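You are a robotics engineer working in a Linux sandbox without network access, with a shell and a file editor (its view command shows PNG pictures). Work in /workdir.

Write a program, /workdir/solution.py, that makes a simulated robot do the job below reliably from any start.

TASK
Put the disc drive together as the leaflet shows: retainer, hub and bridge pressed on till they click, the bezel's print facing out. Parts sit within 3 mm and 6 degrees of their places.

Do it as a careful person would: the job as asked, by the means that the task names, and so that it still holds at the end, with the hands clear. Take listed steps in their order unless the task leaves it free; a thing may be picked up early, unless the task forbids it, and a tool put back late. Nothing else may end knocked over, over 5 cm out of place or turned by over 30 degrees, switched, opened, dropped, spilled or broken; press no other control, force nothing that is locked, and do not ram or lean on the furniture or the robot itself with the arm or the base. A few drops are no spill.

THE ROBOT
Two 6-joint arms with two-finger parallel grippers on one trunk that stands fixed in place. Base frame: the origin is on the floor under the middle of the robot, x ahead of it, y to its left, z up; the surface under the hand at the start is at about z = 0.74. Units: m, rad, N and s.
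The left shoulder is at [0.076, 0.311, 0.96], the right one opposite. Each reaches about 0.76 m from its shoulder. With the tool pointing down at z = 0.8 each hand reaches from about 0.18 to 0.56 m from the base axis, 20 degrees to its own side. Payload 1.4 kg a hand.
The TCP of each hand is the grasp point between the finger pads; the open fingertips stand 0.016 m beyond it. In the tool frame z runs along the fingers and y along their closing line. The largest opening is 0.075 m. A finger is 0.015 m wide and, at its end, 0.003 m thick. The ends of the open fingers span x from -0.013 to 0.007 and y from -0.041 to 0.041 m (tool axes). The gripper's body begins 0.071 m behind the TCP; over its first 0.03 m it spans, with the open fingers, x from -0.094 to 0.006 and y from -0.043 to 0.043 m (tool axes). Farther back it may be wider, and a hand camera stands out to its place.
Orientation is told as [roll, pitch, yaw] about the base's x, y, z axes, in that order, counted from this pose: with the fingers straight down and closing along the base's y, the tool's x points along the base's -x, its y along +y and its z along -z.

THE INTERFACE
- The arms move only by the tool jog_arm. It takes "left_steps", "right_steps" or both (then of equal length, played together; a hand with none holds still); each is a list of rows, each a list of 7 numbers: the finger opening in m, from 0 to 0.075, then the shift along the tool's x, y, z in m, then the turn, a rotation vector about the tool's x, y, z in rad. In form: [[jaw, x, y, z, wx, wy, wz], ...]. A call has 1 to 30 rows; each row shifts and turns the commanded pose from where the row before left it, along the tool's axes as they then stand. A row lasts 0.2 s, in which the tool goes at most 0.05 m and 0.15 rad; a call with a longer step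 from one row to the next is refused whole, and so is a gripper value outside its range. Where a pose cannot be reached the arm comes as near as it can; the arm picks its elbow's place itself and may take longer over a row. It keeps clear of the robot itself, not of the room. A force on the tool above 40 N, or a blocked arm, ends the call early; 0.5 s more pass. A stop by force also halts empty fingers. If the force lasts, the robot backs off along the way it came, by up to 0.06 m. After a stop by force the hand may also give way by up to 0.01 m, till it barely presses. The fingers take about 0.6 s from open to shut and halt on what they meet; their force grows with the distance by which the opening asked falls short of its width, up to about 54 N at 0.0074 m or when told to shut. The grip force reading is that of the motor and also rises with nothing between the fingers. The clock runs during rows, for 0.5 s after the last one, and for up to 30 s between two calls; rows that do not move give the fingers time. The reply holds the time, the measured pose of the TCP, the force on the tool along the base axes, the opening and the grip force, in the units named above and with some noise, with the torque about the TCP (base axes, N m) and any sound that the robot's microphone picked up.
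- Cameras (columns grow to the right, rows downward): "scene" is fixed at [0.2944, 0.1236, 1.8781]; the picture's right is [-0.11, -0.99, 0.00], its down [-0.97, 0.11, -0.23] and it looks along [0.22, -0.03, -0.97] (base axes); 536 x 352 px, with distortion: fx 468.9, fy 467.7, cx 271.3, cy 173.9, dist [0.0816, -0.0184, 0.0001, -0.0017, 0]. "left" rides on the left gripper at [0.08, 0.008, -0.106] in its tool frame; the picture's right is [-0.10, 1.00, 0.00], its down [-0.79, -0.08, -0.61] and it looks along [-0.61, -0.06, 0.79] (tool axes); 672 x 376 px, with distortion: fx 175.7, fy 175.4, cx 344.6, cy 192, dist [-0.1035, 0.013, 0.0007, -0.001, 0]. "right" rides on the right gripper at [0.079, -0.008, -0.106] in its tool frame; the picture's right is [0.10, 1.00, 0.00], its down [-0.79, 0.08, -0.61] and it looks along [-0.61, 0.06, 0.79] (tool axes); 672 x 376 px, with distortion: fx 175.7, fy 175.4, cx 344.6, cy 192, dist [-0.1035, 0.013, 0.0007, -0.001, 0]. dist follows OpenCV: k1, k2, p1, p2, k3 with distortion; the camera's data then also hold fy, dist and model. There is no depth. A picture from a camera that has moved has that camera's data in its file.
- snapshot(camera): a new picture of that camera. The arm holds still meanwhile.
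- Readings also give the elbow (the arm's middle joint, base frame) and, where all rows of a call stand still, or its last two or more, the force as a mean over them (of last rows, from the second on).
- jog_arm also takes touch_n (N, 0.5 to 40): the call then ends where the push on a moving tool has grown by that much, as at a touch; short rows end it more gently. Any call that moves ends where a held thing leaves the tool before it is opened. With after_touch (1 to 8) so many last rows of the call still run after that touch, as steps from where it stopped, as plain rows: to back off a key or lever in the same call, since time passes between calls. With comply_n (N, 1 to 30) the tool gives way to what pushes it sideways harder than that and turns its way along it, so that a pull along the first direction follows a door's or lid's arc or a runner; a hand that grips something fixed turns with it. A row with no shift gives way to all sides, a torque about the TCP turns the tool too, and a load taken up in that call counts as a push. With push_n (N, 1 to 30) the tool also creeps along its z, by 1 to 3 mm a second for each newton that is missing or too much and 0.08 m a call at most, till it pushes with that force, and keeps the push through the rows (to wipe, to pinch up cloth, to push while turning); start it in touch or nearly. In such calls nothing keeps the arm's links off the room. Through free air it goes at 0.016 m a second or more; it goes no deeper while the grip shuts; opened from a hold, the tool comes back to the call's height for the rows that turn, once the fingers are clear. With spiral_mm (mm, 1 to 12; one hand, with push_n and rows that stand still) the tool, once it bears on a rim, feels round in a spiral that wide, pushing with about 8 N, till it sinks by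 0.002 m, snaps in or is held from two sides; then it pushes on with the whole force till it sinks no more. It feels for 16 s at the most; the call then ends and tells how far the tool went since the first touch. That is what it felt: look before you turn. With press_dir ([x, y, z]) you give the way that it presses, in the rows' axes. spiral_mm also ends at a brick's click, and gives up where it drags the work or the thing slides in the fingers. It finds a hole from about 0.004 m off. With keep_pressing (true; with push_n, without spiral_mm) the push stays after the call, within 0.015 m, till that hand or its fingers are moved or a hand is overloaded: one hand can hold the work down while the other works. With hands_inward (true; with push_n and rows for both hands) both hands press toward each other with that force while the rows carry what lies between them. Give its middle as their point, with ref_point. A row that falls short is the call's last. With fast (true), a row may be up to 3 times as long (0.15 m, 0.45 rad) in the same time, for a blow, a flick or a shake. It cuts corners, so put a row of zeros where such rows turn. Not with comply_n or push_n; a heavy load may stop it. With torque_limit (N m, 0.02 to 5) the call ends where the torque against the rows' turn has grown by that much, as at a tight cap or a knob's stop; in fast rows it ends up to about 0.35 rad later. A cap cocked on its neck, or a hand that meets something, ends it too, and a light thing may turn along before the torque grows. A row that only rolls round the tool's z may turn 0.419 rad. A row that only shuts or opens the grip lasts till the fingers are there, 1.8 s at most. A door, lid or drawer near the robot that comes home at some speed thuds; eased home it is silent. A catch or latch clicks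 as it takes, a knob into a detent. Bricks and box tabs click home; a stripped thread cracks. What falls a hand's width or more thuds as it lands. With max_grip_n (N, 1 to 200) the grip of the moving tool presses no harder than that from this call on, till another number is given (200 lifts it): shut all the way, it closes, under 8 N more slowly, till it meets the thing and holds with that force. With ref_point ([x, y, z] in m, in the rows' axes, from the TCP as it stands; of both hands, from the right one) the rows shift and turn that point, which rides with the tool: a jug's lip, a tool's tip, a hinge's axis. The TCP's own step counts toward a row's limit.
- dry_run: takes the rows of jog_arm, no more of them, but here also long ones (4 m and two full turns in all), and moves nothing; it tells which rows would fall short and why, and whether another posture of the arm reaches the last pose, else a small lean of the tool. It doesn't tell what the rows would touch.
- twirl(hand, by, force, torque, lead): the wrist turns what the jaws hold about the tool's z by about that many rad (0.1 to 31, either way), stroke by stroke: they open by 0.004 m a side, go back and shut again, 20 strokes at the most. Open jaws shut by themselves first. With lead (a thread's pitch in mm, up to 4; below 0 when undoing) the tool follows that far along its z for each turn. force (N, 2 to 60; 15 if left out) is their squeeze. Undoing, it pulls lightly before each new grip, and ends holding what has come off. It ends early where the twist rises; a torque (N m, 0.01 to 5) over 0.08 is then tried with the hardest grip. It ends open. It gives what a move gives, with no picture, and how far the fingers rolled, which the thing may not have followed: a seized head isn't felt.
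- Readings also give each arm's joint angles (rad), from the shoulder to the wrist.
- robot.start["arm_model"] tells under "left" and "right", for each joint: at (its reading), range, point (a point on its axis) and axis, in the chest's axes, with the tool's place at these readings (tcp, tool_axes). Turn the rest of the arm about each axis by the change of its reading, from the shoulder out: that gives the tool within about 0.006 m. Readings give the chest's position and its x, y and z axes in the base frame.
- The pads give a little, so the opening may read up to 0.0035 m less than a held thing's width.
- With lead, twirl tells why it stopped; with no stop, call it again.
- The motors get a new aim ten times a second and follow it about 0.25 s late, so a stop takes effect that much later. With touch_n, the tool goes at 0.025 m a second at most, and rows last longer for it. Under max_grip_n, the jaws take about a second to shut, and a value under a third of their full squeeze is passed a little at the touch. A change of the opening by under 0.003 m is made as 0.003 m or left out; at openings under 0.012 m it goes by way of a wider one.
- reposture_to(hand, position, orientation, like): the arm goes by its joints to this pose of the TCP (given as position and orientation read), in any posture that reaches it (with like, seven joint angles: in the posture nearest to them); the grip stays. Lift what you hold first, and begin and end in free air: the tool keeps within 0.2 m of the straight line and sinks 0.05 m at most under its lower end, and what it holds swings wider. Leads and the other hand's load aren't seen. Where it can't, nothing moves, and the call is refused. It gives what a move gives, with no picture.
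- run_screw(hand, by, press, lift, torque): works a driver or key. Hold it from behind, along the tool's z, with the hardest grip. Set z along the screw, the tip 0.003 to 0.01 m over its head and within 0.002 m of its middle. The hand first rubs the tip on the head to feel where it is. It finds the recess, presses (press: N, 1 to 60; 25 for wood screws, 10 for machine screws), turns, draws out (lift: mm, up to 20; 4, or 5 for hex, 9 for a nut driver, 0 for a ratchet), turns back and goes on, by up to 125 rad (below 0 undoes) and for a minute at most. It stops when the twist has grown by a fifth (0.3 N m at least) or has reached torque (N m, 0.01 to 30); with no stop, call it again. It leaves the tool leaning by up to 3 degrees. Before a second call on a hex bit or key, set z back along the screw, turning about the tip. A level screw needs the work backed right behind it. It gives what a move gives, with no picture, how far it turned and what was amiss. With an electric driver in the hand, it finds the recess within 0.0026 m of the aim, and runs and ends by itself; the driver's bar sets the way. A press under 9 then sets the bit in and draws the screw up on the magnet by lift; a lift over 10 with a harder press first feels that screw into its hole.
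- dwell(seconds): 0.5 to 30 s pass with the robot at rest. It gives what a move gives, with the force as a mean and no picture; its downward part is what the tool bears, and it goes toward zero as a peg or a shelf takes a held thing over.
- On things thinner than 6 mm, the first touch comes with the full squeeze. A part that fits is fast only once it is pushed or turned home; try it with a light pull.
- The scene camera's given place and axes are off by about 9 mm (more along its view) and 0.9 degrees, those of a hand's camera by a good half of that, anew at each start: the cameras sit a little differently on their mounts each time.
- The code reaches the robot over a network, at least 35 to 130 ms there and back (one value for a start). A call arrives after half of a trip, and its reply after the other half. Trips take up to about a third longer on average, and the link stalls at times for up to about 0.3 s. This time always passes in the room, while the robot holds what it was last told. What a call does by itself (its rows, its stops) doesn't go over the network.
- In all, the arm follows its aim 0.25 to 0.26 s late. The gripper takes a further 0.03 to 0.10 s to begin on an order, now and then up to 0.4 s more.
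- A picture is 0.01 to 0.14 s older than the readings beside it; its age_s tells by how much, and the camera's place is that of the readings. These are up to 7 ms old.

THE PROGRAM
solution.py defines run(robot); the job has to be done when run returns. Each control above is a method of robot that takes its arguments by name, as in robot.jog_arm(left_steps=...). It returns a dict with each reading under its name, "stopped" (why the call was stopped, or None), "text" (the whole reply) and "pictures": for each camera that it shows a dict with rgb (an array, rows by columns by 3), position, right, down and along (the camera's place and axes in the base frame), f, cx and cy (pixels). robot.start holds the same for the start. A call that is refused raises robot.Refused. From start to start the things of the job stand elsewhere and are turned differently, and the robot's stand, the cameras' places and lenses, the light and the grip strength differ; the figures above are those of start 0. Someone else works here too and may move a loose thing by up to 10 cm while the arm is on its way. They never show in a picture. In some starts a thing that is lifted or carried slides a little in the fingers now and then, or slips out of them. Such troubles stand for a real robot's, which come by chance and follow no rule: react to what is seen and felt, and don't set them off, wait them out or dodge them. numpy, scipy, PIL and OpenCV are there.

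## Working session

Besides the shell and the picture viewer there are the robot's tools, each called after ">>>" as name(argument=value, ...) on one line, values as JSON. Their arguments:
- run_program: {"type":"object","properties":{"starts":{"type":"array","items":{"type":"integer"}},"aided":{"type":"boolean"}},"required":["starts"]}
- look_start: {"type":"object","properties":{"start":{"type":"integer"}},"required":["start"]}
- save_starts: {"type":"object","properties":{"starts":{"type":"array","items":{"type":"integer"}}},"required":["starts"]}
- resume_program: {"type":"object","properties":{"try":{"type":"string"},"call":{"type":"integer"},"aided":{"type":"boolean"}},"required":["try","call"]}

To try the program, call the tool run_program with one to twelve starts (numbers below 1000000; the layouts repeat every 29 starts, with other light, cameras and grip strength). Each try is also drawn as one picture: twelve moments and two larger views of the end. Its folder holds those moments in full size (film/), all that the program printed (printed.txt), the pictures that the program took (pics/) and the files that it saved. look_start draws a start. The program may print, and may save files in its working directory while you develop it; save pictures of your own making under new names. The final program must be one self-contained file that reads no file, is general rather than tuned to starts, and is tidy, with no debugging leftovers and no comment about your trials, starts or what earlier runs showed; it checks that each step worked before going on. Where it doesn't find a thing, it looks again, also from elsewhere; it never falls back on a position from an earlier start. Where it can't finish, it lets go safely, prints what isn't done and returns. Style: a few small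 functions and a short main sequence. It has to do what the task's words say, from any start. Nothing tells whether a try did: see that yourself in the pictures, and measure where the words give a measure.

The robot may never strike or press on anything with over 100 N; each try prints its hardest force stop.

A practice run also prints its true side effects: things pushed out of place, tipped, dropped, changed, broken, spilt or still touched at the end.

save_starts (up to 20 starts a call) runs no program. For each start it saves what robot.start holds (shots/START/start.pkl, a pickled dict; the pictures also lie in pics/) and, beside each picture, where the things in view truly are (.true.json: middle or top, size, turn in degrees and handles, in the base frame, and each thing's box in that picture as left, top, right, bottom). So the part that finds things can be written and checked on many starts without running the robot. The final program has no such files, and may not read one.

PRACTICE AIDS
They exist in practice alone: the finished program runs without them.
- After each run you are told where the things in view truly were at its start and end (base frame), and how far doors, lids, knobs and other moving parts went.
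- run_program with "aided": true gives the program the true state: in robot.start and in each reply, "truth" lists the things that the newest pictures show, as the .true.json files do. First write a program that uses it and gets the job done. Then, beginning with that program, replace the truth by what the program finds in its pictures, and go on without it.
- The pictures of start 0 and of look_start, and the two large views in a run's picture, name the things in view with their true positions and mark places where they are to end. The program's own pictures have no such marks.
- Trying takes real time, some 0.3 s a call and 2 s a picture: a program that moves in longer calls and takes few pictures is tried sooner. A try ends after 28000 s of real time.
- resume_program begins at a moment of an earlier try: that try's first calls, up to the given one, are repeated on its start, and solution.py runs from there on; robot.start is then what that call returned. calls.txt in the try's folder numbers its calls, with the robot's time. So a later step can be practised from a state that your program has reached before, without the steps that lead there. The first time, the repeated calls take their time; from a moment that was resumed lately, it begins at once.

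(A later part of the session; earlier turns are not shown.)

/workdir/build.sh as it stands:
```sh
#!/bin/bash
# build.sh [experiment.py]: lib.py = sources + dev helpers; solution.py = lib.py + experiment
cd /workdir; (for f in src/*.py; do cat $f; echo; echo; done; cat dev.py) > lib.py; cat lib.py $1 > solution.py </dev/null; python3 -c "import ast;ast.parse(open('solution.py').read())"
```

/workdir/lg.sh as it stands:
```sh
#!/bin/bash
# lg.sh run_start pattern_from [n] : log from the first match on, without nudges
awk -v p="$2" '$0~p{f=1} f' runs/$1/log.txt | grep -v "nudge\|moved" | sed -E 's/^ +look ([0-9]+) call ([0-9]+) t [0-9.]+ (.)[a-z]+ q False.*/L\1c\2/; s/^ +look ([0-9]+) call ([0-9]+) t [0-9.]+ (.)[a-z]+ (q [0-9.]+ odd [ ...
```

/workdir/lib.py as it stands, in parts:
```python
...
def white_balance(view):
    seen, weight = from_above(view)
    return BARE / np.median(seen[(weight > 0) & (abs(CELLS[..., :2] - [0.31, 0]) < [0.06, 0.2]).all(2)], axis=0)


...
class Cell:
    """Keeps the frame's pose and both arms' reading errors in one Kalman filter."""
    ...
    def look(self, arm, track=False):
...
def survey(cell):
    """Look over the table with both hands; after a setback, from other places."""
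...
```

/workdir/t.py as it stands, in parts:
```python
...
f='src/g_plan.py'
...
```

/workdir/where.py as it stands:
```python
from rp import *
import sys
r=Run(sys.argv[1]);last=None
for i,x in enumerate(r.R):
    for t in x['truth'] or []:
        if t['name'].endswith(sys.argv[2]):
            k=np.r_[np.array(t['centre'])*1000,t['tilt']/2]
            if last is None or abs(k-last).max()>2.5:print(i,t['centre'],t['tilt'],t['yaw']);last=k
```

>>> run_program(starts=[117,120,121,122,124,125,127,128,130,136], aided=true)

```text
start 117: the program ran to its end; ended at 1272 s after 1406 calls; force stops 1, the hardest at 40 N; side effects: none; picture: runs/018_start117/film.png
truly, at the start (base frame, m): drive frame middle [0.563, 0.026, 0.768], turned -97.0 degrees; orange damper middle [0.392, 0.06, 0.745], turned 9.0 degrees; orange damper middle [0.442, 0.19, 0.747], turned -86.0 degrees; blue damper middle [0.352, 0.179, 0.745], turned 125.0 degrees; blue damper middle [0.421, 0.289, 0.747], turned -28.0 degrees; white gear middle [0.512, -0.114, 0.748], turned 126.0 degrees; yellow gear middle [0.477, -0.248, 0.748], turned -24.0 degrees; grey gear middle [0.723, -0.251, 0.748], turned 99.0 degrees; laser deck middle [0.574, 0.269, 0.752], turned -174.0 degrees; white disc clamp middle [0.41, -0.059, 0.75], turned -67.0 degrees; front bezel middle [0.659, -0.196, 0.755], turned -95.0 degrees; black spindle hub middle [0.384, 0.226, 0.746], turned 126.0 degrees; clamp bridge middle [0.601, -0.161, 0.745], turned -90.0 degrees; small red valve middle [0.454, -0.331, 0.784], turned -82.0 degrees; blue can capacitor middle [0.518, -0.395, 0.79], turned -72.0 degrees; small red valve middle [0.518, -0.331, 0.784], turned -102.0 degrees
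truly, at the end (base frame, m): drive frame middle [0.341, 0.005, 0.768], turned -89.0 degrees; orange damper middle [0.332, -0.036, 0.75], turned 124.0 degrees; white gear middle [0.285, 0.039, 0.752], turned 67.0 degrees; yellow gear middle [0.285, 0.013, 0.757], turned 47.0 degrees; grey gear middle [0.286, -0.015, 0.762], turned 144.0 degrees; laser deck middle [0.376, 0.006, 0.767], turned -89.0 degrees; white disc clamp middle [0.348, 0.005, 0.797], turned -89.0 degrees; front bezel middle [0.244, 0.002, 0.758], turned -89.0 degrees; red gear retainer middle [0.286, -0.016, 0.775], turned 55.0 degrees; black spindle hub middle [0.347, 0.006, 0.778], turned 111.0 degrees; clamp bridge middle [0.347, 0.005, 0.792], turned -89.0 degrees; white caddy middle [0.36, 0.495, 0.756], turned -90.0 degrees; small red valve middle [0.454, -0.331, 0.784], turned -82.0 degrees; blue can capacitor middle [0.518, -0.395, 0.79], turned -72.0 degrees; small red valve middle [0.518, -0.331, 0.784], turned -102.0 degrees; big brown valve middle [0.582, -0.395, 0.803], turned -99.0 degrees
blue damper: stopped in row 2 (right hand): the force on the tool passed its limit at 40 N (the readings are from after the stop); the commanded pose is now the measured one
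hub: the hub is not where it was

start 120: the program ran to its end; ended at 1363 s after 1294 calls; force stops 0; side effects: none; picture: runs/018_start120/film.png
truly, at the start (base frame, m): drive frame middle [0.549, 0.13, 0.768], turned -90.0 degrees; orange damper middle [0.62, 0.417, 0.747], turned 39.0 degrees; orange damper middle [0.379, 0.077, 0.745], turned -31.0 degrees; blue damper middle [0.394, 0.402, 0.746], turned 1.0 degrees; blue damper middle [0.687, 0.242, 0.747], turned 154.0 degrees; white gear middle [0.478, -0.11, 0.748], turned -178.0 degrees; yellow gear middle [0.452, -0.043, 0.748], turned 67.0 degrees; grey gear middle [0.362, 0.25, 0.747], turned 7.0 degrees; laser deck middle [0.589, 0.294, 0.752], turned -69.0 degrees; white disc clamp middle [0.343, 0.134, 0.748], turned 167.0 degrees; front bezel middle [0.656, -0.167, 0.755], turned 171.0 degrees; red gear retainer middle [0.433, 0.282, 0.747], turned 138.0 degrees; black spindle hub middle [0.559, 0.402, 0.748], turned 171.0 degrees; clamp bridge middle [0.634, -0.052, 0.745], turned -111.0 degrees; small red valve middle [0.454, -0.231, 0.784], turned -82.0 degrees; blue can capacitor middle [0.518, -0.295, 0.79], turned -72.0 degrees
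truly, at the end (base frame, m): drive frame middle [0.34, 0.004, 0.768], turned -93.0 degrees; orange damper middle [0.327, -0.035, 0.75], turned -18.0 degrees; white gear middle [0.286, 0.043, 0.752], turned -162.0 degrees; yellow gear middle [0.284, 0.017, 0.757], turned 23.0 degrees; grey gear middle [0.283, -0.012, 0.762], turned -39.0 degrees; laser deck middle [0.374, 0.002, 0.767], turned -94.0 degrees; white disc clamp middle [0.345, 0.004, 0.797], turned 74.0 degrees; front bezel middle [0.243, 0.01, 0.758], turned -93.0 degrees; red gear retainer middle [0.282, -0.012, 0.775], turned 90.0 degrees; black spindle hub middle [0.345, 0.004, 0.778], turned 154.0 degrees; clamp bridge middle [0.345, 0.003, 0.792], turned -94.0 degrees; white caddy middle [0.36, 0.595, 0.756], turned -90.0 degrees; small red valve middle [0.454, -0.231, 0.784], turned -82.0 degrees; blue can capacitor middle [0.518, -0.295, 0.79], turned -72.0 degrees; amplifier chassis middle [0.55, -0.525, 0.806], turned -90.0 degrees; small red valve middle [0.518, -0.231, 0.784], turned -102.0 degrees
blue damper: the blue damper is not where it was
deck: stopped in row 5 (left hand): the held thing left the tool; the commanded pose is now the measured one
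deck: stopped in row 6 (left hand): the held thing left the tool; the commanded pose is now the measured one

start 121: the program ran to its end; ended at 1063 s after 1174 calls; force stops 0; side effects: none; picture: runs/018_start121/film.png
truly, at the start (base frame, m): drive frame middle [0.553, 0.147, 0.768], turned -93.0 degrees; orange damper middle [0.463, 0.334, 0.747], turned -170.0 degrees; orange damper middle [0.42, 0.033, 0.747], turned 4.0 degrees; blue damper middle [0.496, 0.018, 0.747], turned -105.0 degrees; blue damper middle [0.417, 0.435, 0.747], turned -149.0 degrees; white gear middle [0.619, -0.124, 0.748], turned -97.0 degrees; yellow gear middle [0.388, -0.127, 0.748], turned 108.0 degrees; grey gear middle [0.31, 0.013, 0.747], turned -18.0 degrees; laser deck middle [0.598, 0.371, 0.752], turned 86.0 degrees; white disc clamp middle [0.291, -0.103, 0.748], turned -14.0 degrees; front bezel middle [0.459, -0.069, 0.755], turned 88.0 degrees; red gear retainer middle [0.397, 0.207, 0.747], turned -86.0 degrees; black spindle hub middle [0.468, 0.409, 0.748], turned 132.0 degrees; clamp bridge middle [0.612, -0.032, 0.745], turned -173.0 degrees; small red valve middle [0.454, -0.231, 0.784], turned -82.0 degrees; blue can capacitor middle [0.518, -0.295, 0.79], turned -72.0 degrees
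truly, at the end (base frame, m): drive frame middle [0.339, 0.005, 0.768], turned -90.0 degrees; orange damper middle [0.329, -0.035, 0.75], turned -150.0 degrees; white gear middle [0.284, 0.041, 0.752], turned -82.0 degrees; yellow gear middle [0.284, 0.015, 0.757], turned 168.0 degrees; grey gear middle [0.284, -0.014, 0.762], turned -4.0 degrees; laser deck middle [0.374, 0.006, 0.767], turned -90.0 degrees; white disc clamp middle [0.345, 0.006, 0.797], turned -14.0 degrees; front bezel middle [0.242, 0.005, 0.758], turned -90.0 degrees; red gear retainer middle [0.284, -0.014, 0.775], turned -86.0 degrees; black spindle hub middle [0.345, 0.006, 0.778], turned 118.0 degrees; clamp bridge middle [0.345, 0.005, 0.792], turned 91.0 degrees; white caddy middle [0.36, 0.595, 0.756], turned -90.0 degrees; small red valve middle [0.454, -0.231, 0.784], turned -82.0 degrees; blue can capacitor middle [0.518, -0.295, 0.79], turned -72.0 degrees; small red valve middle [0.518, -0.231, 0.784], turned -102.0 degrees; amplifier chassis middle [0.55, -0.525, 0.806], turned -90.0 degrees

start 122: the program ran to its end; ended at 1076 s after 1146 calls; force stops 0; side effects: none; picture: runs/018_start122/film.png
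truly, at the start (base frame, m): drive frame middle [0.553, 0.097, 0.768], turned -90.0 degrees; orange damper middle [0.592, 0.206, 0.747], turned -148.0 degrees; orange damper middle [0.376, 0.129, 0.745], turned 127.0 degrees; blue damper middle [0.381, 0.231, 0.745], turned -175.0 degrees; blue damper middle [0.465, 0.302, 0.747], turned 80.0 degrees; white gear middle [0.41, 0.006, 0.747], turned -96.0 degrees; yellow gear middle [0.389, -0.195, 0.747], turned 5.0 degrees; grey gear middle [0.525, 0.228, 0.748], turned -90.0 degrees; laser deck middle [0.681, 0.307, 0.752], turned 26.0 degrees; white disc clamp middle [0.341, -0.128, 0.748], turned 174.0 degrees; front bezel middle [0.719, -0.089, 0.755], turned -79.0 degrees; red gear retainer middle [0.586, -0.206, 0.747], turned -112.0 degrees; black spindle hub middle [0.486, -0.039, 0.748], turned 28.0 degrees; clamp bridge middle [0.6, -0.109, 0.745], turned -25.0 degrees; small red valve middle [0.504, -0.281, 0.784], turned -82.0 degrees; white caddy middle [0.41, 0.545, 0.756], turned -90.0 degrees
truly, at the end (base frame, m): drive frame middle [0.34, 0.011, 0.767], turned -90.0 degrees; orange damper middle [0.33, -0.03, 0.749], turned 30.0 degrees; white gear middle [0.284, 0.047, 0.752], turned -51.0 degrees; yellow gear middle [0.284, 0.021, 0.757], turned 81.0 degrees; grey gear middle [0.284, -0.008, 0.762], turned -140.0 degrees; laser deck middle [0.375, 0.011, 0.766], turned -90.0 degrees; white disc clamp middle [0.346, 0.01, 0.796], turned -141.0 degrees; front bezel middle [0.243, 0.011, 0.758], turned -90.0 degrees; red gear retainer middle [0.284, -0.008, 0.775], turned -53.0 degrees; clamp bridge middle [0.346, 0.011, 0.791], turned -90.0 degrees; white caddy middle [0.41, 0.545, 0.756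], turned -90.0 degrees; small red valve middle [0.504, -0.281, 0.784], turned -82.0 degrees; blue can capacitor middle [0.568, -0.345, 0.79], turned -72.0 degrees; small red valve middle [0.568, -0.281, 0.784], turned -102.0 degrees; big brown valve middle [0.632, -0.345, 0.803], turned -99.0 degrees; amplifier chassis middle [0.6, -0.575, 0.806], turned -90.0 degrees

start 124: the program ran to its end; ended at 890 s after 968 calls; force stops 0; side effects: none; picture: runs/018_start124/film.png
truly, at the start (base frame, m): drive frame middle [0.57, 0.031, 0.768], turned -101.0 degrees; orange damper middle [0.576, 0.2, 0.747], turned 158.0 degrees; orange damper middle [0.388, 0.108, 0.745], turned 19.0 degrees; blue damper middle [0.491, 0.209, 0.747], turned 45.0 degrees; white gear middle [0.549, -0.218, 0.748], turned -11.0 degrees; yellow gear middle [0.325, 0.072, 0.747], turned 55.0 degrees; grey gear middle [0.401, 0.208, 0.748], turned 17.0 degrees; laser deck middle [0.268, 0.236, 0.751], turned -39.0 degrees; white disc clamp middle [0.488, -0.171, 0.75], turned 101.0 degrees; front bezel middle [0.662, -0.188, 0.755], turned -93.0 degrees; red gear retainer middle [0.739, -0.235, 0.745], turned 77.0 degrees; black spindle hub middle [0.378, -0.032, 0.746], turned -61.0 degrees; clamp bridge middle [0.374, -0.13, 0.745], turned 15.0 degrees; small red valve middle [0.454, -0.331, 0.784], turned -82.0 degrees; blue can capacitor middle [0.518, -0.395, 0.79], turned -72.0 degrees; small red valve middle [0.518, -0.331, 0.784], turned -102.0 degrees
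truly, at the end (base frame, m): drive frame middle [0.335, 0.004, 0.768], turned -91.0 degrees; white gear middle [0.28, 0.041, 0.752], turned 32.0 degrees; yellow gear middle [0.28, 0.015, 0.757], turned 55.0 degrees; grey gear middle [0.279, -0.014, 0.762], turned 17.0 degrees; laser deck middle [0.37, 0.003, 0.767], turned -91.0 degrees; white disc clamp middle [0.341, 0.003, 0.797], turned 130.0 degrees; front bezel middle [0.238, 0.006, 0.758], turned -91.0 degrees; red gear retainer middle [0.279, -0.014, 0.775], turned 77.0 degrees; black spindle hub middle [0.341, 0.004, 0.778], turned -93.0 degrees; clamp bridge middle [0.341, 0.004, 0.792], turned 89.0 degrees; white caddy middle [0.36, 0.495, 0.756], turned -90.0 degrees; small red valve middle [0.454, -0.331, 0.784], turned -82.0 degrees; blue can capacitor middle [0.518, -0.395, 0.79], turned -72.0 degrees; small red valve middle [0.518, -0.331, 0.784], turned -102.0 degrees; big brown valve middle [0.582, -0.395, 0.803], turned -99.0 degrees; blue can capacitor middle [0.582, -0.331, 0.79], turned -84.0 degrees

start 125: the program ran to its end; ended at 1189 s after 1223 calls; force stops 0; side effects: none; picture: runs/018_start125/film.png
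truly, at the start (base frame, m): drive frame middle [0.567, 0.033, 0.768], turned -81.0 degrees; orange damper middle [0.509, 0.188, 0.747], turned 51.0 degrees; orange damper middle [0.338, 0.111, 0.745], turned 167.0 degrees; blue damper middle [0.436, 0.257, 0.747], turned 25.0 degrees; blue damper middle [0.384, 0.128, 0.745], turned -162.0 degrees; white gear middle [0.343, 0.041, 0.747], turned 147.0 degrees; yellow gear middle [0.485, -0.225, 0.748], turned -175.0 degrees; grey gear middle [0.505, -0.139, 0.748], turned -80.0 degrees; laser deck middle [0.629, 0.356, 0.752], turned 18.0 degrees; white disc clamp middle [0.367, -0.221, 0.748], turned 110.0 degrees; front bezel middle [0.338, -0.09, 0.754], turned 120.0 degrees; red gear retainer middle [0.417, 0.123, 0.747], turned -136.0 degrees; black spindle hub middle [0.491, 0.277, 0.748], turned 69.0 degrees; clamp bridge middle [0.616, -0.159, 0.745], turned -122.0 degrees; small red valve middle [0.454, -0.331, 0.784], turned -82.0 degrees; white caddy middle [0.36, 0.495, 0.756], turned -90.0 degrees
truly, at the end (base frame, m): drive frame middle [0.34, 0.008, 0.768], turned -89.0 degrees; orange damper middle [0.332, -0.032, 0.75], turned -107.0 degrees; white gear middle [0.283, 0.043, 0.752], turned 99.0 degrees; yellow gear middle [0.284, 0.017, 0.757], turned -106.0 degrees; grey gear middle [0.285, -0.013, 0.762], turned 86.0 degrees; laser deck middle [0.375, 0.009, 0.767], turned -89.0 degrees; white disc clamp middle [0.345, 0.007, 0.797], turned 141.0 degrees; front bezel middle [0.243, 0.006, 0.758], turned -88.0 degrees; red gear retainer middle [0.285, -0.012, 0.775], turned 166.0 degrees; black spindle hub middle [0.346, 0.009, 0.778], turned 57.0 degrees; clamp bridge middle [0.346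, 0.008, 0.792], turned -89.0 degrees; white caddy middle [0.36, 0.495, 0.756], turned -90.0 degrees; small red valve middle [0.454, -0.331, 0.784], turned -82.0 degrees; white cartridge fuse middle [0.454, -0.395, 0.757], turned 90.0 degrees; blue can capacitor middle [0.518, -0.395, 0.79], turned -72.0 degrees; small red valve middle [0.518, -0.331, 0.784], turned -102.0 degrees
deck: stopped in row 9 (left hand): the held thing left the tool; the commanded pose is now the measured one

start 127: the program ran to its end; ended at 1144 s after 1185 calls; force stops 0; side effects: none; picture: runs/018_start127/film.png
truly, at the start (base frame, m): drive frame middle [0.548, 0.09, 0.768], turned -90.0 degrees; orange damper middle [0.564, 0.189, 0.747], turned 90.0 degrees; orange damper middle [0.358, 0.075, 0.745], turned 177.0 degrees; blue damper middle [0.284, 0.242, 0.745], turned 86.0 degrees; blue damper middle [0.333, 0.125, 0.745], turned -171.0 degrees; white gear middle [0.287, -0.065, 0.747], turned -44.0 degrees; yellow gear middle [0.303, -0.201, 0.747], turned -103.0 degrees; grey gear middle [0.367, 0.003, 0.747], turned -18.0 degrees; laser deck middle [0.579, 0.281, 0.752], turned -64.0 degrees; white disc clamp middle [0.574, -0.216, 0.749], turned 111.0 degrees; front bezel middle [0.641, -0.076, 0.755], turned -92.0 degrees; red gear retainer middle [0.398, 0.222, 0.747], turned 93.0 degrees; black spindle hub middle [0.398, 0.298, 0.748], turned -25.0 degrees; clamp bridge middle [0.549, -0.099, 0.745], turned 76.0 degrees; small red valve middle [0.454, -0.281, 0.784], turned -82.0 degrees; blue can capacitor middle [0.518, -0.345, 0.79], turned -72.0 degrees
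truly, at the end (base frame, m): drive frame middle [0.335, 0.008, 0.768], turned -91.0 degrees; orange damper middle [0.324, -0.032, 0.75], turned -119.0 degrees; white gear middle [0.279, 0.045, 0.752], turned -81.0 degrees; yellow gear middle [0.279, 0.018, 0.757], turned -34.0 degrees; grey gear middle [0.279, -0.01, 0.762], turned -10.0 degrees; laser deck middle [0.369, 0.008, 0.767], turned -91.0 degrees; white disc clamp middle [0.34, 0.009, 0.797], turned -177.0 degrees; front bezel middle [0.238, 0.009, 0.758], turned -91.0 degrees; red gear retainer middle [0.279, -0.01, 0.775], turned 85.0 degrees; clamp bridge middle [0.341, 0.008, 0.792], turned 89.0 degrees; white caddy middle [0.36, 0.545, 0.756], turned -90.0 degrees; small red valve middle [0.454, -0.281, 0.784], turned -82.0 degrees; blue can capacitor middle [0.518, -0.345, 0.79], turned -72.0 degrees; small red valve middle [0.518, -0.281, 0.784], turned -102.0 degrees; big brown valve middle [0.582, -0.345, 0.803], turned -99.0 degrees; amplifier chassis middle [0.55, -0.575, 0.806], turned -90.0 degrees
blue damper: the blue damper is not where it was

start 128: the program ran to its end; ended at 1075 s after 1178 calls; force stops 0; side effects: none; picture: runs/018_start128/film.png
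truly, at the start (base frame, m): drive frame middle [0.582, -0.063, 0.768], turned -91.0 degrees; orange damper middle [0.372, 0.066, 0.745], turned -67.0 degrees; orange damper middle [0.72, -0.123, 0.747], turned -98.0 degrees; blue damper middle [0.544, 0.04, 0.747], turned -148.0 degrees; blue damper middle [0.485, 0.205, 0.747], turned 19.0 degrees; white gear middle [0.465, -0.197, 0.748], turned 90.0 degrees; yellow gear middle [0.574, -0.358, 0.748], turned 68.0 degrees; grey gear middle [0.564, 0.099, 0.748], turned 98.0 degrees; laser deck middle [0.667, 0.182, 0.752], turned -167.0 degrees; white disc clamp middle [0.386, -0.127, 0.748], turned 42.0 degrees; front bezel middle [0.541, -0.281, 0.755], turned 161.0 degrees; red gear retainer middle [0.423, 0.027, 0.745], turned -141.0 degrees; black spindle hub middle [0.38, 0.214, 0.746], turned 152.0 degrees; clamp bridge middle [0.687, -0.249, 0.745], turned 90.0 degrees; small red valve middle [0.504, -0.431, 0.784], turned -82.0 degrees; small red valve middle [0.568, -0.431, 0.784], turned -102.0 degrees
truly, at the end (base frame, m): drive frame middle [0.341, -0.005, 0.767], turned -89.0 degrees; blue damper middle [0.421, 0.036, 0.749], turned -118.0 degrees; white gear middle [0.285, 0.03, 0.752], turned 150.0 degrees; yellow gear middle [0.285, 0.004, 0.757], turned -92.0 degrees; grey gear middle [0.286, -0.024, 0.762], turned -17.0 degrees; laser deck middle [0.375, -0.004, 0.766], turned -89.0 degrees; white disc clamp middle [0.348, -0.005, 0.796], turned 103.0 degrees; front bezel middle [0.244, -0.005, 0.758], turned -89.0 degrees; red gear retainer middle [0.286, -0.024, 0.775], turned 160.0 degrees; black spindle hub middle [0.346, -0.004, 0.777], turned 153.0 degrees; clamp bridge middle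 [0.347, -0.005, 0.791], turned -89.0 degrees; white caddy middle [0.41, 0.395, 0.756], turned -90.0 degrees; small red valve middle [0.504, -0.431, 0.784], turned -82.0 degrees; small red valve middle [0.568, -0.431, 0.784], turned -102.0 degrees; blue can capacitor middle [0.568, -0.495, 0.79], turned -72.0 degrees; red lens brush middle [0.565, 0.555, 0.79], turned 90.0 degrees

start 130: the program ran to its end; ended at 1014 s after 1038 calls; force stops 0; side effects: none; picture: runs/018_start130/film.png
truly, at the start (base frame, m): drive frame middle [0.623, 0.004, 0.768], turned -90.0 degrees; orange damper middle [0.427, 0.155, 0.745], turned -157.0 degrees; orange damper middle [0.4, 0.045, 0.745], turned 33.0 degrees; blue damper middle [0.502, 0.283, 0.747], turned 38.0 degrees; blue damper middle [0.483, -0.092, 0.747], turned -40.0 degrees; white gear middle [0.505, 0.143, 0.748], turned 89.0 degrees; yellow gear middle [0.318, -0.21, 0.747], turned 139.0 degrees; grey gear middle [0.383, -0.063, 0.747], turned -41.0 degrees; laser deck middle [0.653, 0.186, 0.752], turned 94.0 degrees; white disc clamp middle [0.442, -0.154, 0.749], turned -2.0 degrees; front bezel middle [0.69, -0.183, 0.755], turned 81.0 degrees; red gear retainer middle [0.552, 0.166, 0.747], turned 56.0 degrees; black spindle hub middle [0.447, 0.277, 0.748], turned 174.0 degrees; clamp bridge middle [0.569, -0.262, 0.745], turned -159.0 degrees; small red valve middle [0.504, -0.381, 0.784], turned -82.0 degrees; blue can capacitor middle [0.568, -0.445, 0.79], turned -72.0 degrees
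truly, at the end (base frame, m): drive frame middle [0.337, 0.009, 0.767], turned -90.0 degrees; orange damper middle [0.328, -0.032, 0.749], turned 131.0 degrees; white gear middle [0.282, 0.045, 0.752], turned 105.0 degrees; yellow gear middle [0.282, 0.018, 0.757], turned -156.0 degrees; grey gear middle [0.282, -0.011, 0.762], turned 24.0 degrees; laser deck middle [0.372, 0.009, 0.766], turned -90.0 degrees; white disc clamp middle [0.344, 0.008, 0.796], turned -18.0 degrees; front bezel middle [0.24, 0.008, 0.758], turned -90.0 degrees; red gear retainer middle [0.282, -0.011, 0.775], turned -94.0 degrees; black spindle hub middle [0.343, 0.009, 0.777], turned -143.0 degrees; clamp bridge middle [0.343, 0.009, 0.791], turned -90.0 degrees; white caddy middle [0.41, 0.445, 0.756], turned -90.0 degrees; small red valve middle [0.504, -0.381, 0.784], turned -82.0 degrees; blue can capacitor middle [0.568, -0.445, 0.79], turned -72.0 degrees; small red valve middle [0.568, -0.381, 0.784], turned -102.0 degrees; big brown valve middle [0.632, -0.445, 0.803], turned -99.0 degrees

start 136: the program ran to its end; ended at 1087 s after 1086 calls; force stops 0; side effects: kit caddy was pushed out of place; picture: runs/018_start136/film.png
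truly, at the start (base frame, m): drive frame middle [0.611, -0.095, 0.768], turned -90.0 degrees; orange damper middle [0.545, 0.044, 0.747], turned -63.0 degrees; orange damper middle [0.396, -0.14, 0.745], turned 4.0 degrees; blue damper middle [0.536, 0.116, 0.747], turned -11.0 degrees; blue damper middle [0.417, -0.054, 0.745], turned -54.0 degrees; white gear middle [0.579, -0.288, 0.748], turned -126.0 degrees; yellow gear middle [0.451, -0.169, 0.748], turned -69.0 degrees; grey gear middle [0.526, -0.373, 0.748], turned -176.0 degrees; laser deck middle [0.65, 0.112, 0.752], turned 2.0 degrees; white disc clamp middle [0.555, -0.217, 0.75], turned -7.0 degrees; front bezel middle [0.749, -0.334, 0.755], turned -72.0 degrees; red gear retainer middle [0.728, -0.24, 0.747], turned 35.0 degrees; black spindle hub middle [0.462, 0.168, 0.748], turned 176.0 degrees; clamp bridge middle [0.365, -0.338, 0.744], turned -6.0 degrees; white caddy middle [0.41, 0.345, 0.756], turned -90.0 degrees; small red valve middle [0.504, -0.481, 0.784], turned -82.0 degrees
truly, at the end (base frame, m): drive frame middle [0.272, -0.046, 0.767], turned -98.0 degrees; orange damper middle [0.258, -0.085, 0.749], turned 27.0 degrees; white gear middle [0.222, -0.003, 0.752], turned 45.0 degrees; yellow gear middle [0.219, -0.029, 0.757], turned -50.0 degrees; grey gear middle [0.215, -0.058, 0.762], turned -112.0 degrees; laser deck middle [0.307, -0.051, 0.766], turned -98.0 degrees; white disc clamp middle [0.278, -0.047, 0.796], turned -89.0 degrees; front bezel middle [0.749, -0.334, 0.755], turned -72.0 degrees; red gear retainer middle [0.214, -0.058, 0.775], turned 11.0 degrees; clamp bridge middle [0.278, -0.047, 0.791], turned 82.0 degrees; small red valve middle [0.504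, -0.481, 0.784], turned -82.0 degrees; white cartridge fuse middle [0.504, -0.545, 0.757], turned 90.0 degrees; small red valve middle [0.568, -0.481, 0.784], turned -102.0 degrees; red lens brush middle [0.565, 0.505, 0.79], turned 90.0 degrees; blue can capacitor middle [0.568, -0.545, 0.79], turned -72.0 degrees; teal spray bottle middle [0.565, 0.585, 0.797], turned -90.0 degrees
bezel: the bezel slipped out
bezel: the frame is not where it was
bezel: the frame is not where it was
bezel: the bezel is not where it was
Not done: bezel
```

```bash
cd /workdir; cp -r src old/src6; cat > tr.sh <<'E'
#!/bin/bash
# tr.sh run_start k n : the n log lines before the k-th trouble
./lg.sh $1 mount 100000 900 | awk -v k=$2 '{print} /^TROUBLE/{if(++c==k)exit}' | tail -${3:-20} | sed -E "s/'persist', //; s/ hole \[[^]]*\]//; s/'//g; s/\(the readings are from after the stop\)//g; s/; the commanded pose is now the measured one//g" | cut -c1-${4:-170}
E
./tr.sh 018_start117 1 9; echo; ./tr.sh 018_start120 2 18; echo;  ./tr.sh 018_start120 3 12; echo; ./tr.sh 018_start125 1 12; grep -h "SHIFT deck" runs/018_*/log.txt | cut -c1-130; python3 where.py 018_start120 deck | head;python3 where.py 018_start125 deck | head -4
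```

```text
 touched 0.127 z 0.021 r 0.492 [0.8 1.1 2.0]
L17c54 spot orange damper 0.395 [-0.9 0.8 1.0 -1.1 0.7 0. ] z 0.021 tilt 0
 around [ 0.6 -0.9 0.1]
 gripped 13.0 14 at [-0.8 -0. 15.6]
 PUT 0.162 [ 0.3 -0.1]
L18c61 hold 0.178 [-1.3 1.7 -0. -0. 0. -0. ] err [-0.2 -4. 0.5] true-seat [ 164.2 -233.9 73.5] tilt 2
 sink 14.661 short 6.863 [-1. 31. -2. 0. 2. -2.]
 !! 94.0 stopped in row 2 (right hand): the force on the tool passed its limit at 40 N  [stopped in row 2 (right hand): the force on the tool passed its limit at 40 N ]
TROUBLE stopped in row 2 (right hand): the force on the tool passed its limit at 40 N  [mount, shift, put_down, let_go, grip, play]

 sink 12.567 short 6.6 [-1. 28. -2. 2. 2. 0.]
PART deck 0.4 left 0.05
L222c833 spot deck 0.511 [ 2.1 -0.9 -1.2 -0.9 -5.6 -0.5] z 0.0 tilt 0
L223c836 spot deck 0.398 [-0.5 -0.0 -0.6 1.3 -6.9 1.4] z 0.084 tilt 0
 line_up 0 height 0.543 off [ 0.8 -0.2 -0.1 -2.2 -3.2 -3.0]
L224c839 spot deck 0.403 [ 0.3 0.2 -0.3 6.3 5.4 -2.1] z -0.251 tilt 0
 line_up 0 height 6.597 off [ 7.4 0.4 -1.3 1.8 -29.0 -0.1]
L225c842 spot deck 0.406 [ 0.8 0.1 -0.0 3.6 -1.7 -0.2] z -0.117 tilt 0
 line_up 1 height 6.933 off [ 1.6 0.2 -0.2 1.1 -6.3 -0.4 ]
L226c845 spot deck 0.404 [ 0.4 -0.3 -0.4 1.9 -0.8 -3.1] z 0.155 tilt 0
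 line_up 2 height 6.936 off [-0.7 0.3 0.1 1.3 2.7 -1.5]
 sink 12.936 short 6.284 [-2. 32. -4. 7. 0. 0.]
 touched 0.082 z 0.3 r 0.243 [1.3 0.4 2.0]
L227c848 spot deck 0.393 [-0.6 0.1 -0.9 5.9 4.2 3.6] z 0.3 tilt 0
 around [ 0.9 -0.1 0.1]
 gripped 27.4 30 at [ 0.3 -17.7 18.5]
 !! 857.9 stopped in row 5 (left hand): the held thing left the tool [stopped in row 5 (left hand): the held thing left the tool]
TROUBLE stopped in row 5 (left hand): the held thing left the tool [mount, seat_part, go_over, rise, glide, follow, play]

 line_up 0 height -0.4 off [-0.3 0.2 0.0 2.0 1.3 2.2]
L240c901 spot deck 0.4 [-0.1 -0.1 0.1 4.6 3.5 -5.0] z -0.409 tilt 0
 line_up 0 height 6.612 off [ 7.6 0.5 -1.3 0.9 -30.0 -6.7]
L241c904 spot deck 0.406 [ 0.2 0.1 -0.0 4.0 1.1 2.7 ] z -0.324 tilt 0
 line_up 1 height 6.744 off [ 0.8 -0.0 -0.1 0.1 -3.2 0.9]
 sink 12.744 short 6.495 [ 2. 30. -4. 7. 0. 0.]
 touched 0.544 z 0.267 r 0.246 [1.3 0.4 1.9]
L242c907 spot deck 0.409 [-0.3 -0.6 -0.8 7.0 1.4 0.2 ] z 0.265 tilt 0
 around [-0.1 0.2 0.1]
 gripped 27.4 30 at [ -0.7 -17.7 18.5]
 !! 948.3 stopped in row 6 (left hand): the held thing left the tool [stopped in row 6 (left hand): the held thing left the tool]
TROUBLE stopped in row 6 (left hand): the held thing left the tool [mount, seat_part, go_over, rise, glide, follow, play]

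 line_up 2 height 8.474 off [-1.4 0.4 -0.9 2.3 6.6 0.6]
L229c806 spot deck 0.469 [ 3.5 -0.8 -2.4 -12.1 -7.1 2.4] z 4.955 tilt 1
 line_up 3 height 8.506 off [ 0.3 0.0 0.2 0.3 -1.7 -0.1]
 sink 14.506 short 3.894 [ 1. 19. 0. -1. 0. -2.]
 sink 8.0 short 7.1 [ 0. 2. 0. -2. 0. 0.]
 touched -3.195 z 1.533 r 0.569 [1.0 0.3 0.5]
L230c811 spot deck 0.432 [ -1.1 -0.0 -0.6 2.0 -12.7 -6.4] z 1.643 tilt 0
 around [-3.6 0.0 3.3 ]
 gripped 22.7 24 at [10. 28.0 15.8]
 PUT 0.669 [0.5 0.1]
 !! 763.1 stopped in row 9 (left hand): the held thing left the tool [stopped in row 9 (left hand): the held thing left the tool]
TROUBLE stopped in row 9 (left hand): the held thing left the tool [mount, shift, put_down, go_over, rise, glide, follow, play]
SHIFT deck left (0, 17.7, 2.6) tilt 0.4 lean 0.0 cost 0.627 1.381 elbow 1.224 [0.58 0.27]
SHIFT deck left (0, -29, 2.6) tilt 0.35 lean 0.0 cost 1.05 1.091 elbow 1.196 [0.59 0.3 ]
SHIFT deck left (0, -29, 2.6) tilt 0.6 lean 0.0 cost 1.408 0.82 elbow 1.25 [0.6  0.37]
SHIFT deck left (0, 17.7, 2.6) tilt 0.7 lean 0.0 cost 1.573 0.988 elbow 0.968 [0.68 0.31]
SHIFT deck left (0, -29, 2.6) tilt 0.65 lean 0.0 cost 1.588 0.664 elbow 1.37 [0.63 0.36]
SHIFT deck left (0, -29, 2.6) tilt 0.6 lean 0.0 cost 1.614 0.567 elbow 1.205 [0.64 0.34]
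SHIFT deck left (0, -29, 2.6) tilt 0.0 lean 0.0 cost 1.114 0.759 elbow 1.024 [0.58 0.28]
SHIFT deck left (0, 17.7, 2.6) tilt 0.8 lean 0.0 cost 1.448 0.632 elbow 1.12 [0.67 0.18]
SHIFT deck left (0, -29, 2.6) tilt 0.8 lean 0.0 cost 1.76 0.774 elbow 1.186 [0.66 0.18]
SHIFT deck left (0, 17.7, 2.6) tilt 0.7 lean 0.0 cost 1.547 0.987 elbow 0.974 [0.65 0.11]
0 [0.589, 0.294, 0.752] 0 -69.0
221 [0.308, 0.295, 0.826] 1 -6.0
222 [0.303, 0.296, 0.751] 0 -7.0
228 [0.307, 0.296, 0.751] 0 -6.0
258 [0.37, 0.0, 0.828] 1 -93.0
259 [0.374, -0.001, 0.78] 1 -94.0
261 [0.374, 0.002, 0.77] 1 -93.0
265 [0.374, 0.002, 0.767] 1 -93.0
0 [0.629, 0.356, 0.752] 1 18.0
231 [0.639, 0.344, 0.752] 1 14.0
248 [0.485, 0.172, 0.904] 0 -2.0
249 [0.487, 0.17, 0.752] 0 -2.0
```

```bash
cd /workdir && python3 where.py 018_start136 frame; python3 where.py 018_start136 caddy; python3 where.py 018_start136 bezel; grep -E "^(SHIFT|SURVEY|TROUBLE)|PUT|PART bezel" runs/018_start136/log.txt | cut -c1-420; ./tr.sh 018_start136 1 14
```

```text
0 [0.611, -0.095, 0.768] 0 -90.0
29 [0.334, -0.008, 0.821] 2 -90.0
30 [0.341, -0.002, 0.767] 0 -90.0
57 [0.338, -0.002, 0.767] 0 -90.0
95 [0.338, 0.001, 0.767] 0 -89.0
110 [0.336, -0.002, 0.767] 0 -90.0
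113 [0.339, -0.003, 0.767] 0 -89.0
258 [0.273, -0.046, 0.767] 0 -98.0
3 [0.41, 0.345, 0.756] 0 -90.0
257 [0.401, 0.339, 0.789] 17 -91.0
258 [0.399, -0.003, 0.831] 22 169.0
259 [0.408, 0.004, 0.776] 11 173.0
0 [0.749, -0.334, 0.755] 0 -72.0
SURVEY [0.65, 0.0, 0.64, 0.75, 0.67, 0.52, 0.57, 0.59, 0.61, 0.58] fra 0.00 0.614,-0.095,-90; blu 0.36 0.538,0.116,0; blu 0.34 0.418,-0.054,-0; ora 0.35 0.547,0.044,-0; ora 0.30 0.397,-0.139,-0; whi 0.65 0.582,-0.288,0; yel 0.42 0.453,-0.168,-0; gre 0.58 0.528,-0.372,0; ret 0.43 0.732,-0.239,0; dec 0.42 0.654,0.113,2; hub 0.39 0.463,0.169,0; bri 0.69 0.367,-0.336,174; cla 0.69 0.557,-0.217,-0; bez 0.25 0.298,0.435,18
SHIFT blue damper right (0, 0, 0) tilt 0.0 lean 0.0 cost 0.073 0.721 elbow 1.207 [ 0.42 -0.05]
  PUT 0.721 [ 0.29 -0.2 ]
SHIFT frame right (68.3, 6, 27) tilt 0.6 lean 0.0 cost 1.497 0.101 elbow 1.167 [ 0.61 -0.09]
  PUT 0.101 [0.34 0.  ]
SHIFT orange damper left (0, 0, 0) tilt 0.5 lean 0.0 cost 0.754 0.207 elbow 1.209 [0.55 0.04]
  PUT 0.21 [0.38 0.13]
SHIFT retainer right (0, 0, 0) tilt 0.85 lean 0.0 cost 2.81 0.675 elbow 0.744 [ 0.73 -0.24]
  PUT 0.645 [ 0.41 -0.22]
SHIFT deck left (0, 17.7, 2.6) tilt 0.7 lean 0.0 cost 1.547 0.987 elbow 0.974 [0.65 0.11]
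  PUT 0.987 [ 0.27 -0.2 ]
SHIFT bezel left (0, 0, 0) tilt 0.3 lean 0.3 cost 2.412 1.305 elbow 2.253 [0.3  0.44]
  PUT 1.226 [0.5  0.09]
TROUBLE the bezel slipped out ['persist', 'mount', 'shift', 'put_down', 'check_hold']
SURVEY [0.0, 0.0, 0.0, 0.0, 0.0, 0.0, 0.0, 0.0, 0.0, 0.0] fra 0.00 0.238,-0.082,-5; bez 0.27 0.513,0.108,83;
SHIFT frame right (68.3, 6, 27) tilt 0.25 lean 0.0 cost 7.838 0.622 elbow 2.12 [ 0.24 -0.08]
TROUBLE the frame is not where it was ['persist', 'mount', 'shift', 'take', 'reach_for', 'sight']
SURVEY [0.0, 0.0, 0.0, 0.0, 0.0, 0.0, 0.0, 0.0, 0.0, 0.0] fra 0.00 0.251,0.116,173; bez 0.26 0.494,-0.055,82;
SHIFT frame left (-68.3, 6, 27) tilt 0.15 lean 0.0 cost 7.656 0.198 elbow 2.057 [0.25 0.12]
TROUBLE the frame is not where it was ['persist', 'mount', 'shift', 'take', 'reach_for', 'line_up', '<lambda>', 'sight']
SURVEY [0.0, 0.0, 0.0, 0.0, 0.0, 0.0, 0.0, 0.0, 0.0, 0.0] fra 0.00 0.228,-0.076,-6; bez 0.27 0.331,0.137,83;
SHIFT bezel right (-45, 0, 0) tilt 0.15 lean 0.0 cost 1.038 0.623 elbow 1.165 [0.33 0.14]
TROUBLE the bezel is not where it was ['persist', 'mount', 'shift', 'take', 'reach_for', 'line_up', '<lambda>', 'sight']
 sink 12.665 short 6.5 [-2. 25. 0. 2. 0. 0.]
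 touched 0.727 z 4.627 r 0.265 [0.5 0.3 0.7]
L256c941 spot bezel 0.266 [-0.6 -0.8 -2.9 2.4 -6.5 7. ] z 4.613 tilt 0
 around [ 1.6 -0.8 -0.1]
 gripped 7.6 10 at [ 0.1 -0. 22.3]
L257c946 leaning [ -4.0 7.8 -10.5 361.9 112.2 -9.3] 2.7
 PUT 1.226 [0.5 0.0]
L258c951TROUBLE the bezel slipped out [mount, shift, put_down, check_hold]
STEP bezel 1
L259c958L260c961L261c964L262c967L263c970L264c975L265c978L266c981L267c984L268c987FRAME [9, 16, 30, 17, 9, 27, 20, 24, 29, 19, 30, 23, 44, 21, 37, 30, 32, 36, 13, 15, 28, 1
SURVEY [0.0, 0.0, 0.0, 0.0, 0.0, 0.0, 0.0, 0.0, 0.0, 0.0] fra 0.0 0.238,-0.082,-5; bez 0.2 0.513,0.108,83;
SHIFT frame right (68.3, 6, 27) tilt 0.2 lean 0.0 cost 7.838 0.622 elbow 2.1 [ 0.2 -0.0]
L269c990 spot frame 0.167 [-19.5 6.1 3.1 3.5 4.0 -34.6] z -0.086 tilt 0
TROUBLE the frame is not where it was [mount, shift, take, reach_for, sight]
```

View /workdir/runs/018_start136/film.png

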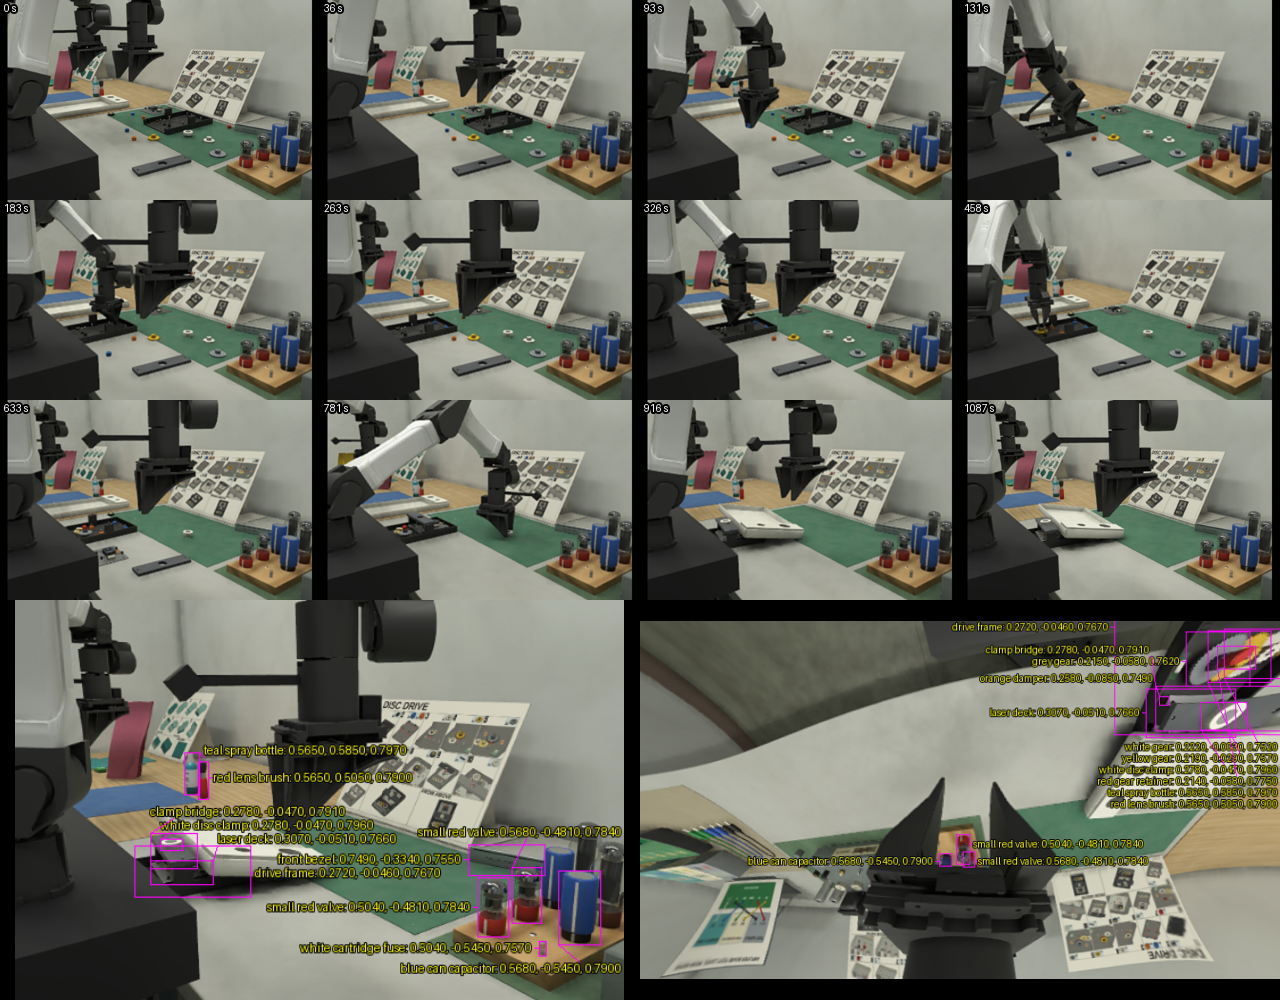

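```bash
cd /workdir && cat sv.py an3.py; cat > exp/e9.py <<'E'

@recorded
def run(robot):
    cell = Cell(robot, robot.start)
    globals().update(find_frame=lambda *a: 0, find_parts=lambda *a: 0, surveyed=lambda *a: 0)
    survey(cell)
E
./build.sh exp/e9.py
```

```text
"""replay of recorded surveys"""
from lib import *
import lib
from plot import grid
lib.log=lambda *a:None
class Fake:
    def snapshot(s,camera): return dict(pictures={camera:s.o['picture']},truth=s.o['truth'])
def load(s,run='015'):
    st,out=pickle.load(open(f'runs/{run}_start{s}/survey.pkl','rb'));f=Fake();c=Cell(f,st);views=[];truth={}
    for o in out:
        for t in o['truth']:truth[t['name'],tuple(t['centre'])]=t
    for a in c.arms:
        mine=[o for o in out if o['side']==a.side]
        for i,o in enumerate(mine[-1:]+mine[::-1]):
            f.o=o;a.q=o['q'];a.width=o['width'];v=c.look(a)
            if i:views.append(v)
            else:a.gain=white_balance(v)
    return c,views,list(truth.values())
def show(im):
    im=np.nan_to_num(im)
    if im.ndim==2:im=np.dstack([im]*3)
    return np.ascontiguousarray((np.clip(im,0,1)*255).astype(np.uint8)[::-1,::-1,::-1])
from sv import *
import sys
for s in range(58+int(sys.argv[1]),70,2):
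    c,V,tr=load(s);G=true_pose(tr[0]);t0=time.time();line=[]
    out=[];lib.log=lambda *a:out.append(a)
    find_frame(c,V);t1=time.time()
    try:find_parts(c,V)
    except Trouble as e:print(e)
    for p in [c.frame]+c.parts:
        t=truth_of(tr,p,p.pose)
        if not t:line.append(p.name+'?');continue
        line.append(f"{p.name[:3]} {getattr(p,'score',0)*100:.0f}:{norm((true_pose(t)-p.pose)[:2,3])*1e3:.0f}"+(f",{np.degrees(wrap(yaw_of(p.pose)-np.radians(t['yaw']))):.0f}" if p.turns else ''))
    print(s,round(t1-t0),round(time.time()-t1),*line,flush=True)
    print('   ',[int(100*max(out[0][1][i:i+4])) for i in range(0,24,4)],end=' ')
    for y in ACROSS:
        blue_mark.seen=[];print(round(blue_mark(V,p.pose@flat(0,0,0,y),c.scene(but=p)),2),' '.join(f'{a}:{b}' for a,b in blue_mark.seen),end=' | ')
    print()
    pickle.dump(([p.pose for p in [c.frame]+c.parts],c.table.taken,c.table.rim),open(f'v/found{s%29}.pkl','wb'))
```

```bash
cd /workdir && cat > exp/e9.py <<'E'

def run(robot):
    out, snap = [], robot.snapshot
    class R:
        def __getattr__(s, k): return getattr(robot, k)
        def snapshot(s, camera):
            r = snap(camera=camera); a = cell.arms[camera == 'right']
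            out.append(dict(side=camera, q=a.q, width=a.width, picture=r['pictures'][camera], truth=r['truth'])); return r
    cell = Cell(R(), robot.start)
    globals().update(find_frame=lambda *a: 0, find_parts=lambda *a: 0, surveyed=lambda *a: 0)
    survey(cell)
    pickle.dump((robot.start, out), open('survey.pkl', 'wb'))
E
./build.sh exp/e9.py; cat > sv.py <<'E'
"""replay of recorded surveys"""
from lib import *
import lib,glob
from plot import grid
lib.log=lambda *a:None
class Fake:
    def snapshot(s,camera): return dict(pictures={camera:s.o['picture']},truth=s.o['truth'],text='')
def starts():return sorted({int(f.split('start')[1].split('/')[0]) for f in glob.glob('runs/*/survey.pkl')}-set(range(58)))
def load(s):
    st,out=pickle.load(open(sorted(glob.glob(f'runs/*_start{s}/survey.pkl'))[-1],'rb'));f=Fake();c=Cell(f,st);views=[];truth={}
    for o in out:
        for t in o['truth']:truth[t['name'],tuple(np.round(t['centre'],2))]=t
    for a in c.arms:
        mine=[o for o in out if o['side']==a.side]
        for i,o in enumerate(mine[-1:]+mine[::-1] if s<70 else mine):
            f.o=o;a.q=o['q'];a.width=o['width'];v=c.look(a)
            if i:views.append(v)
            else:a.gain=white_balance(v)
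    return c,views,list(truth.values())
def show(im):
    im=np.nan_to_num(im)
    if im.ndim==2:im=np.dstack([im]*3)
    return np.ascontiguousarray((np.clip(im,0,1)*255).astype(np.uint8)[::-1,::-1,::-1])
E
```

```text
(no output)
```

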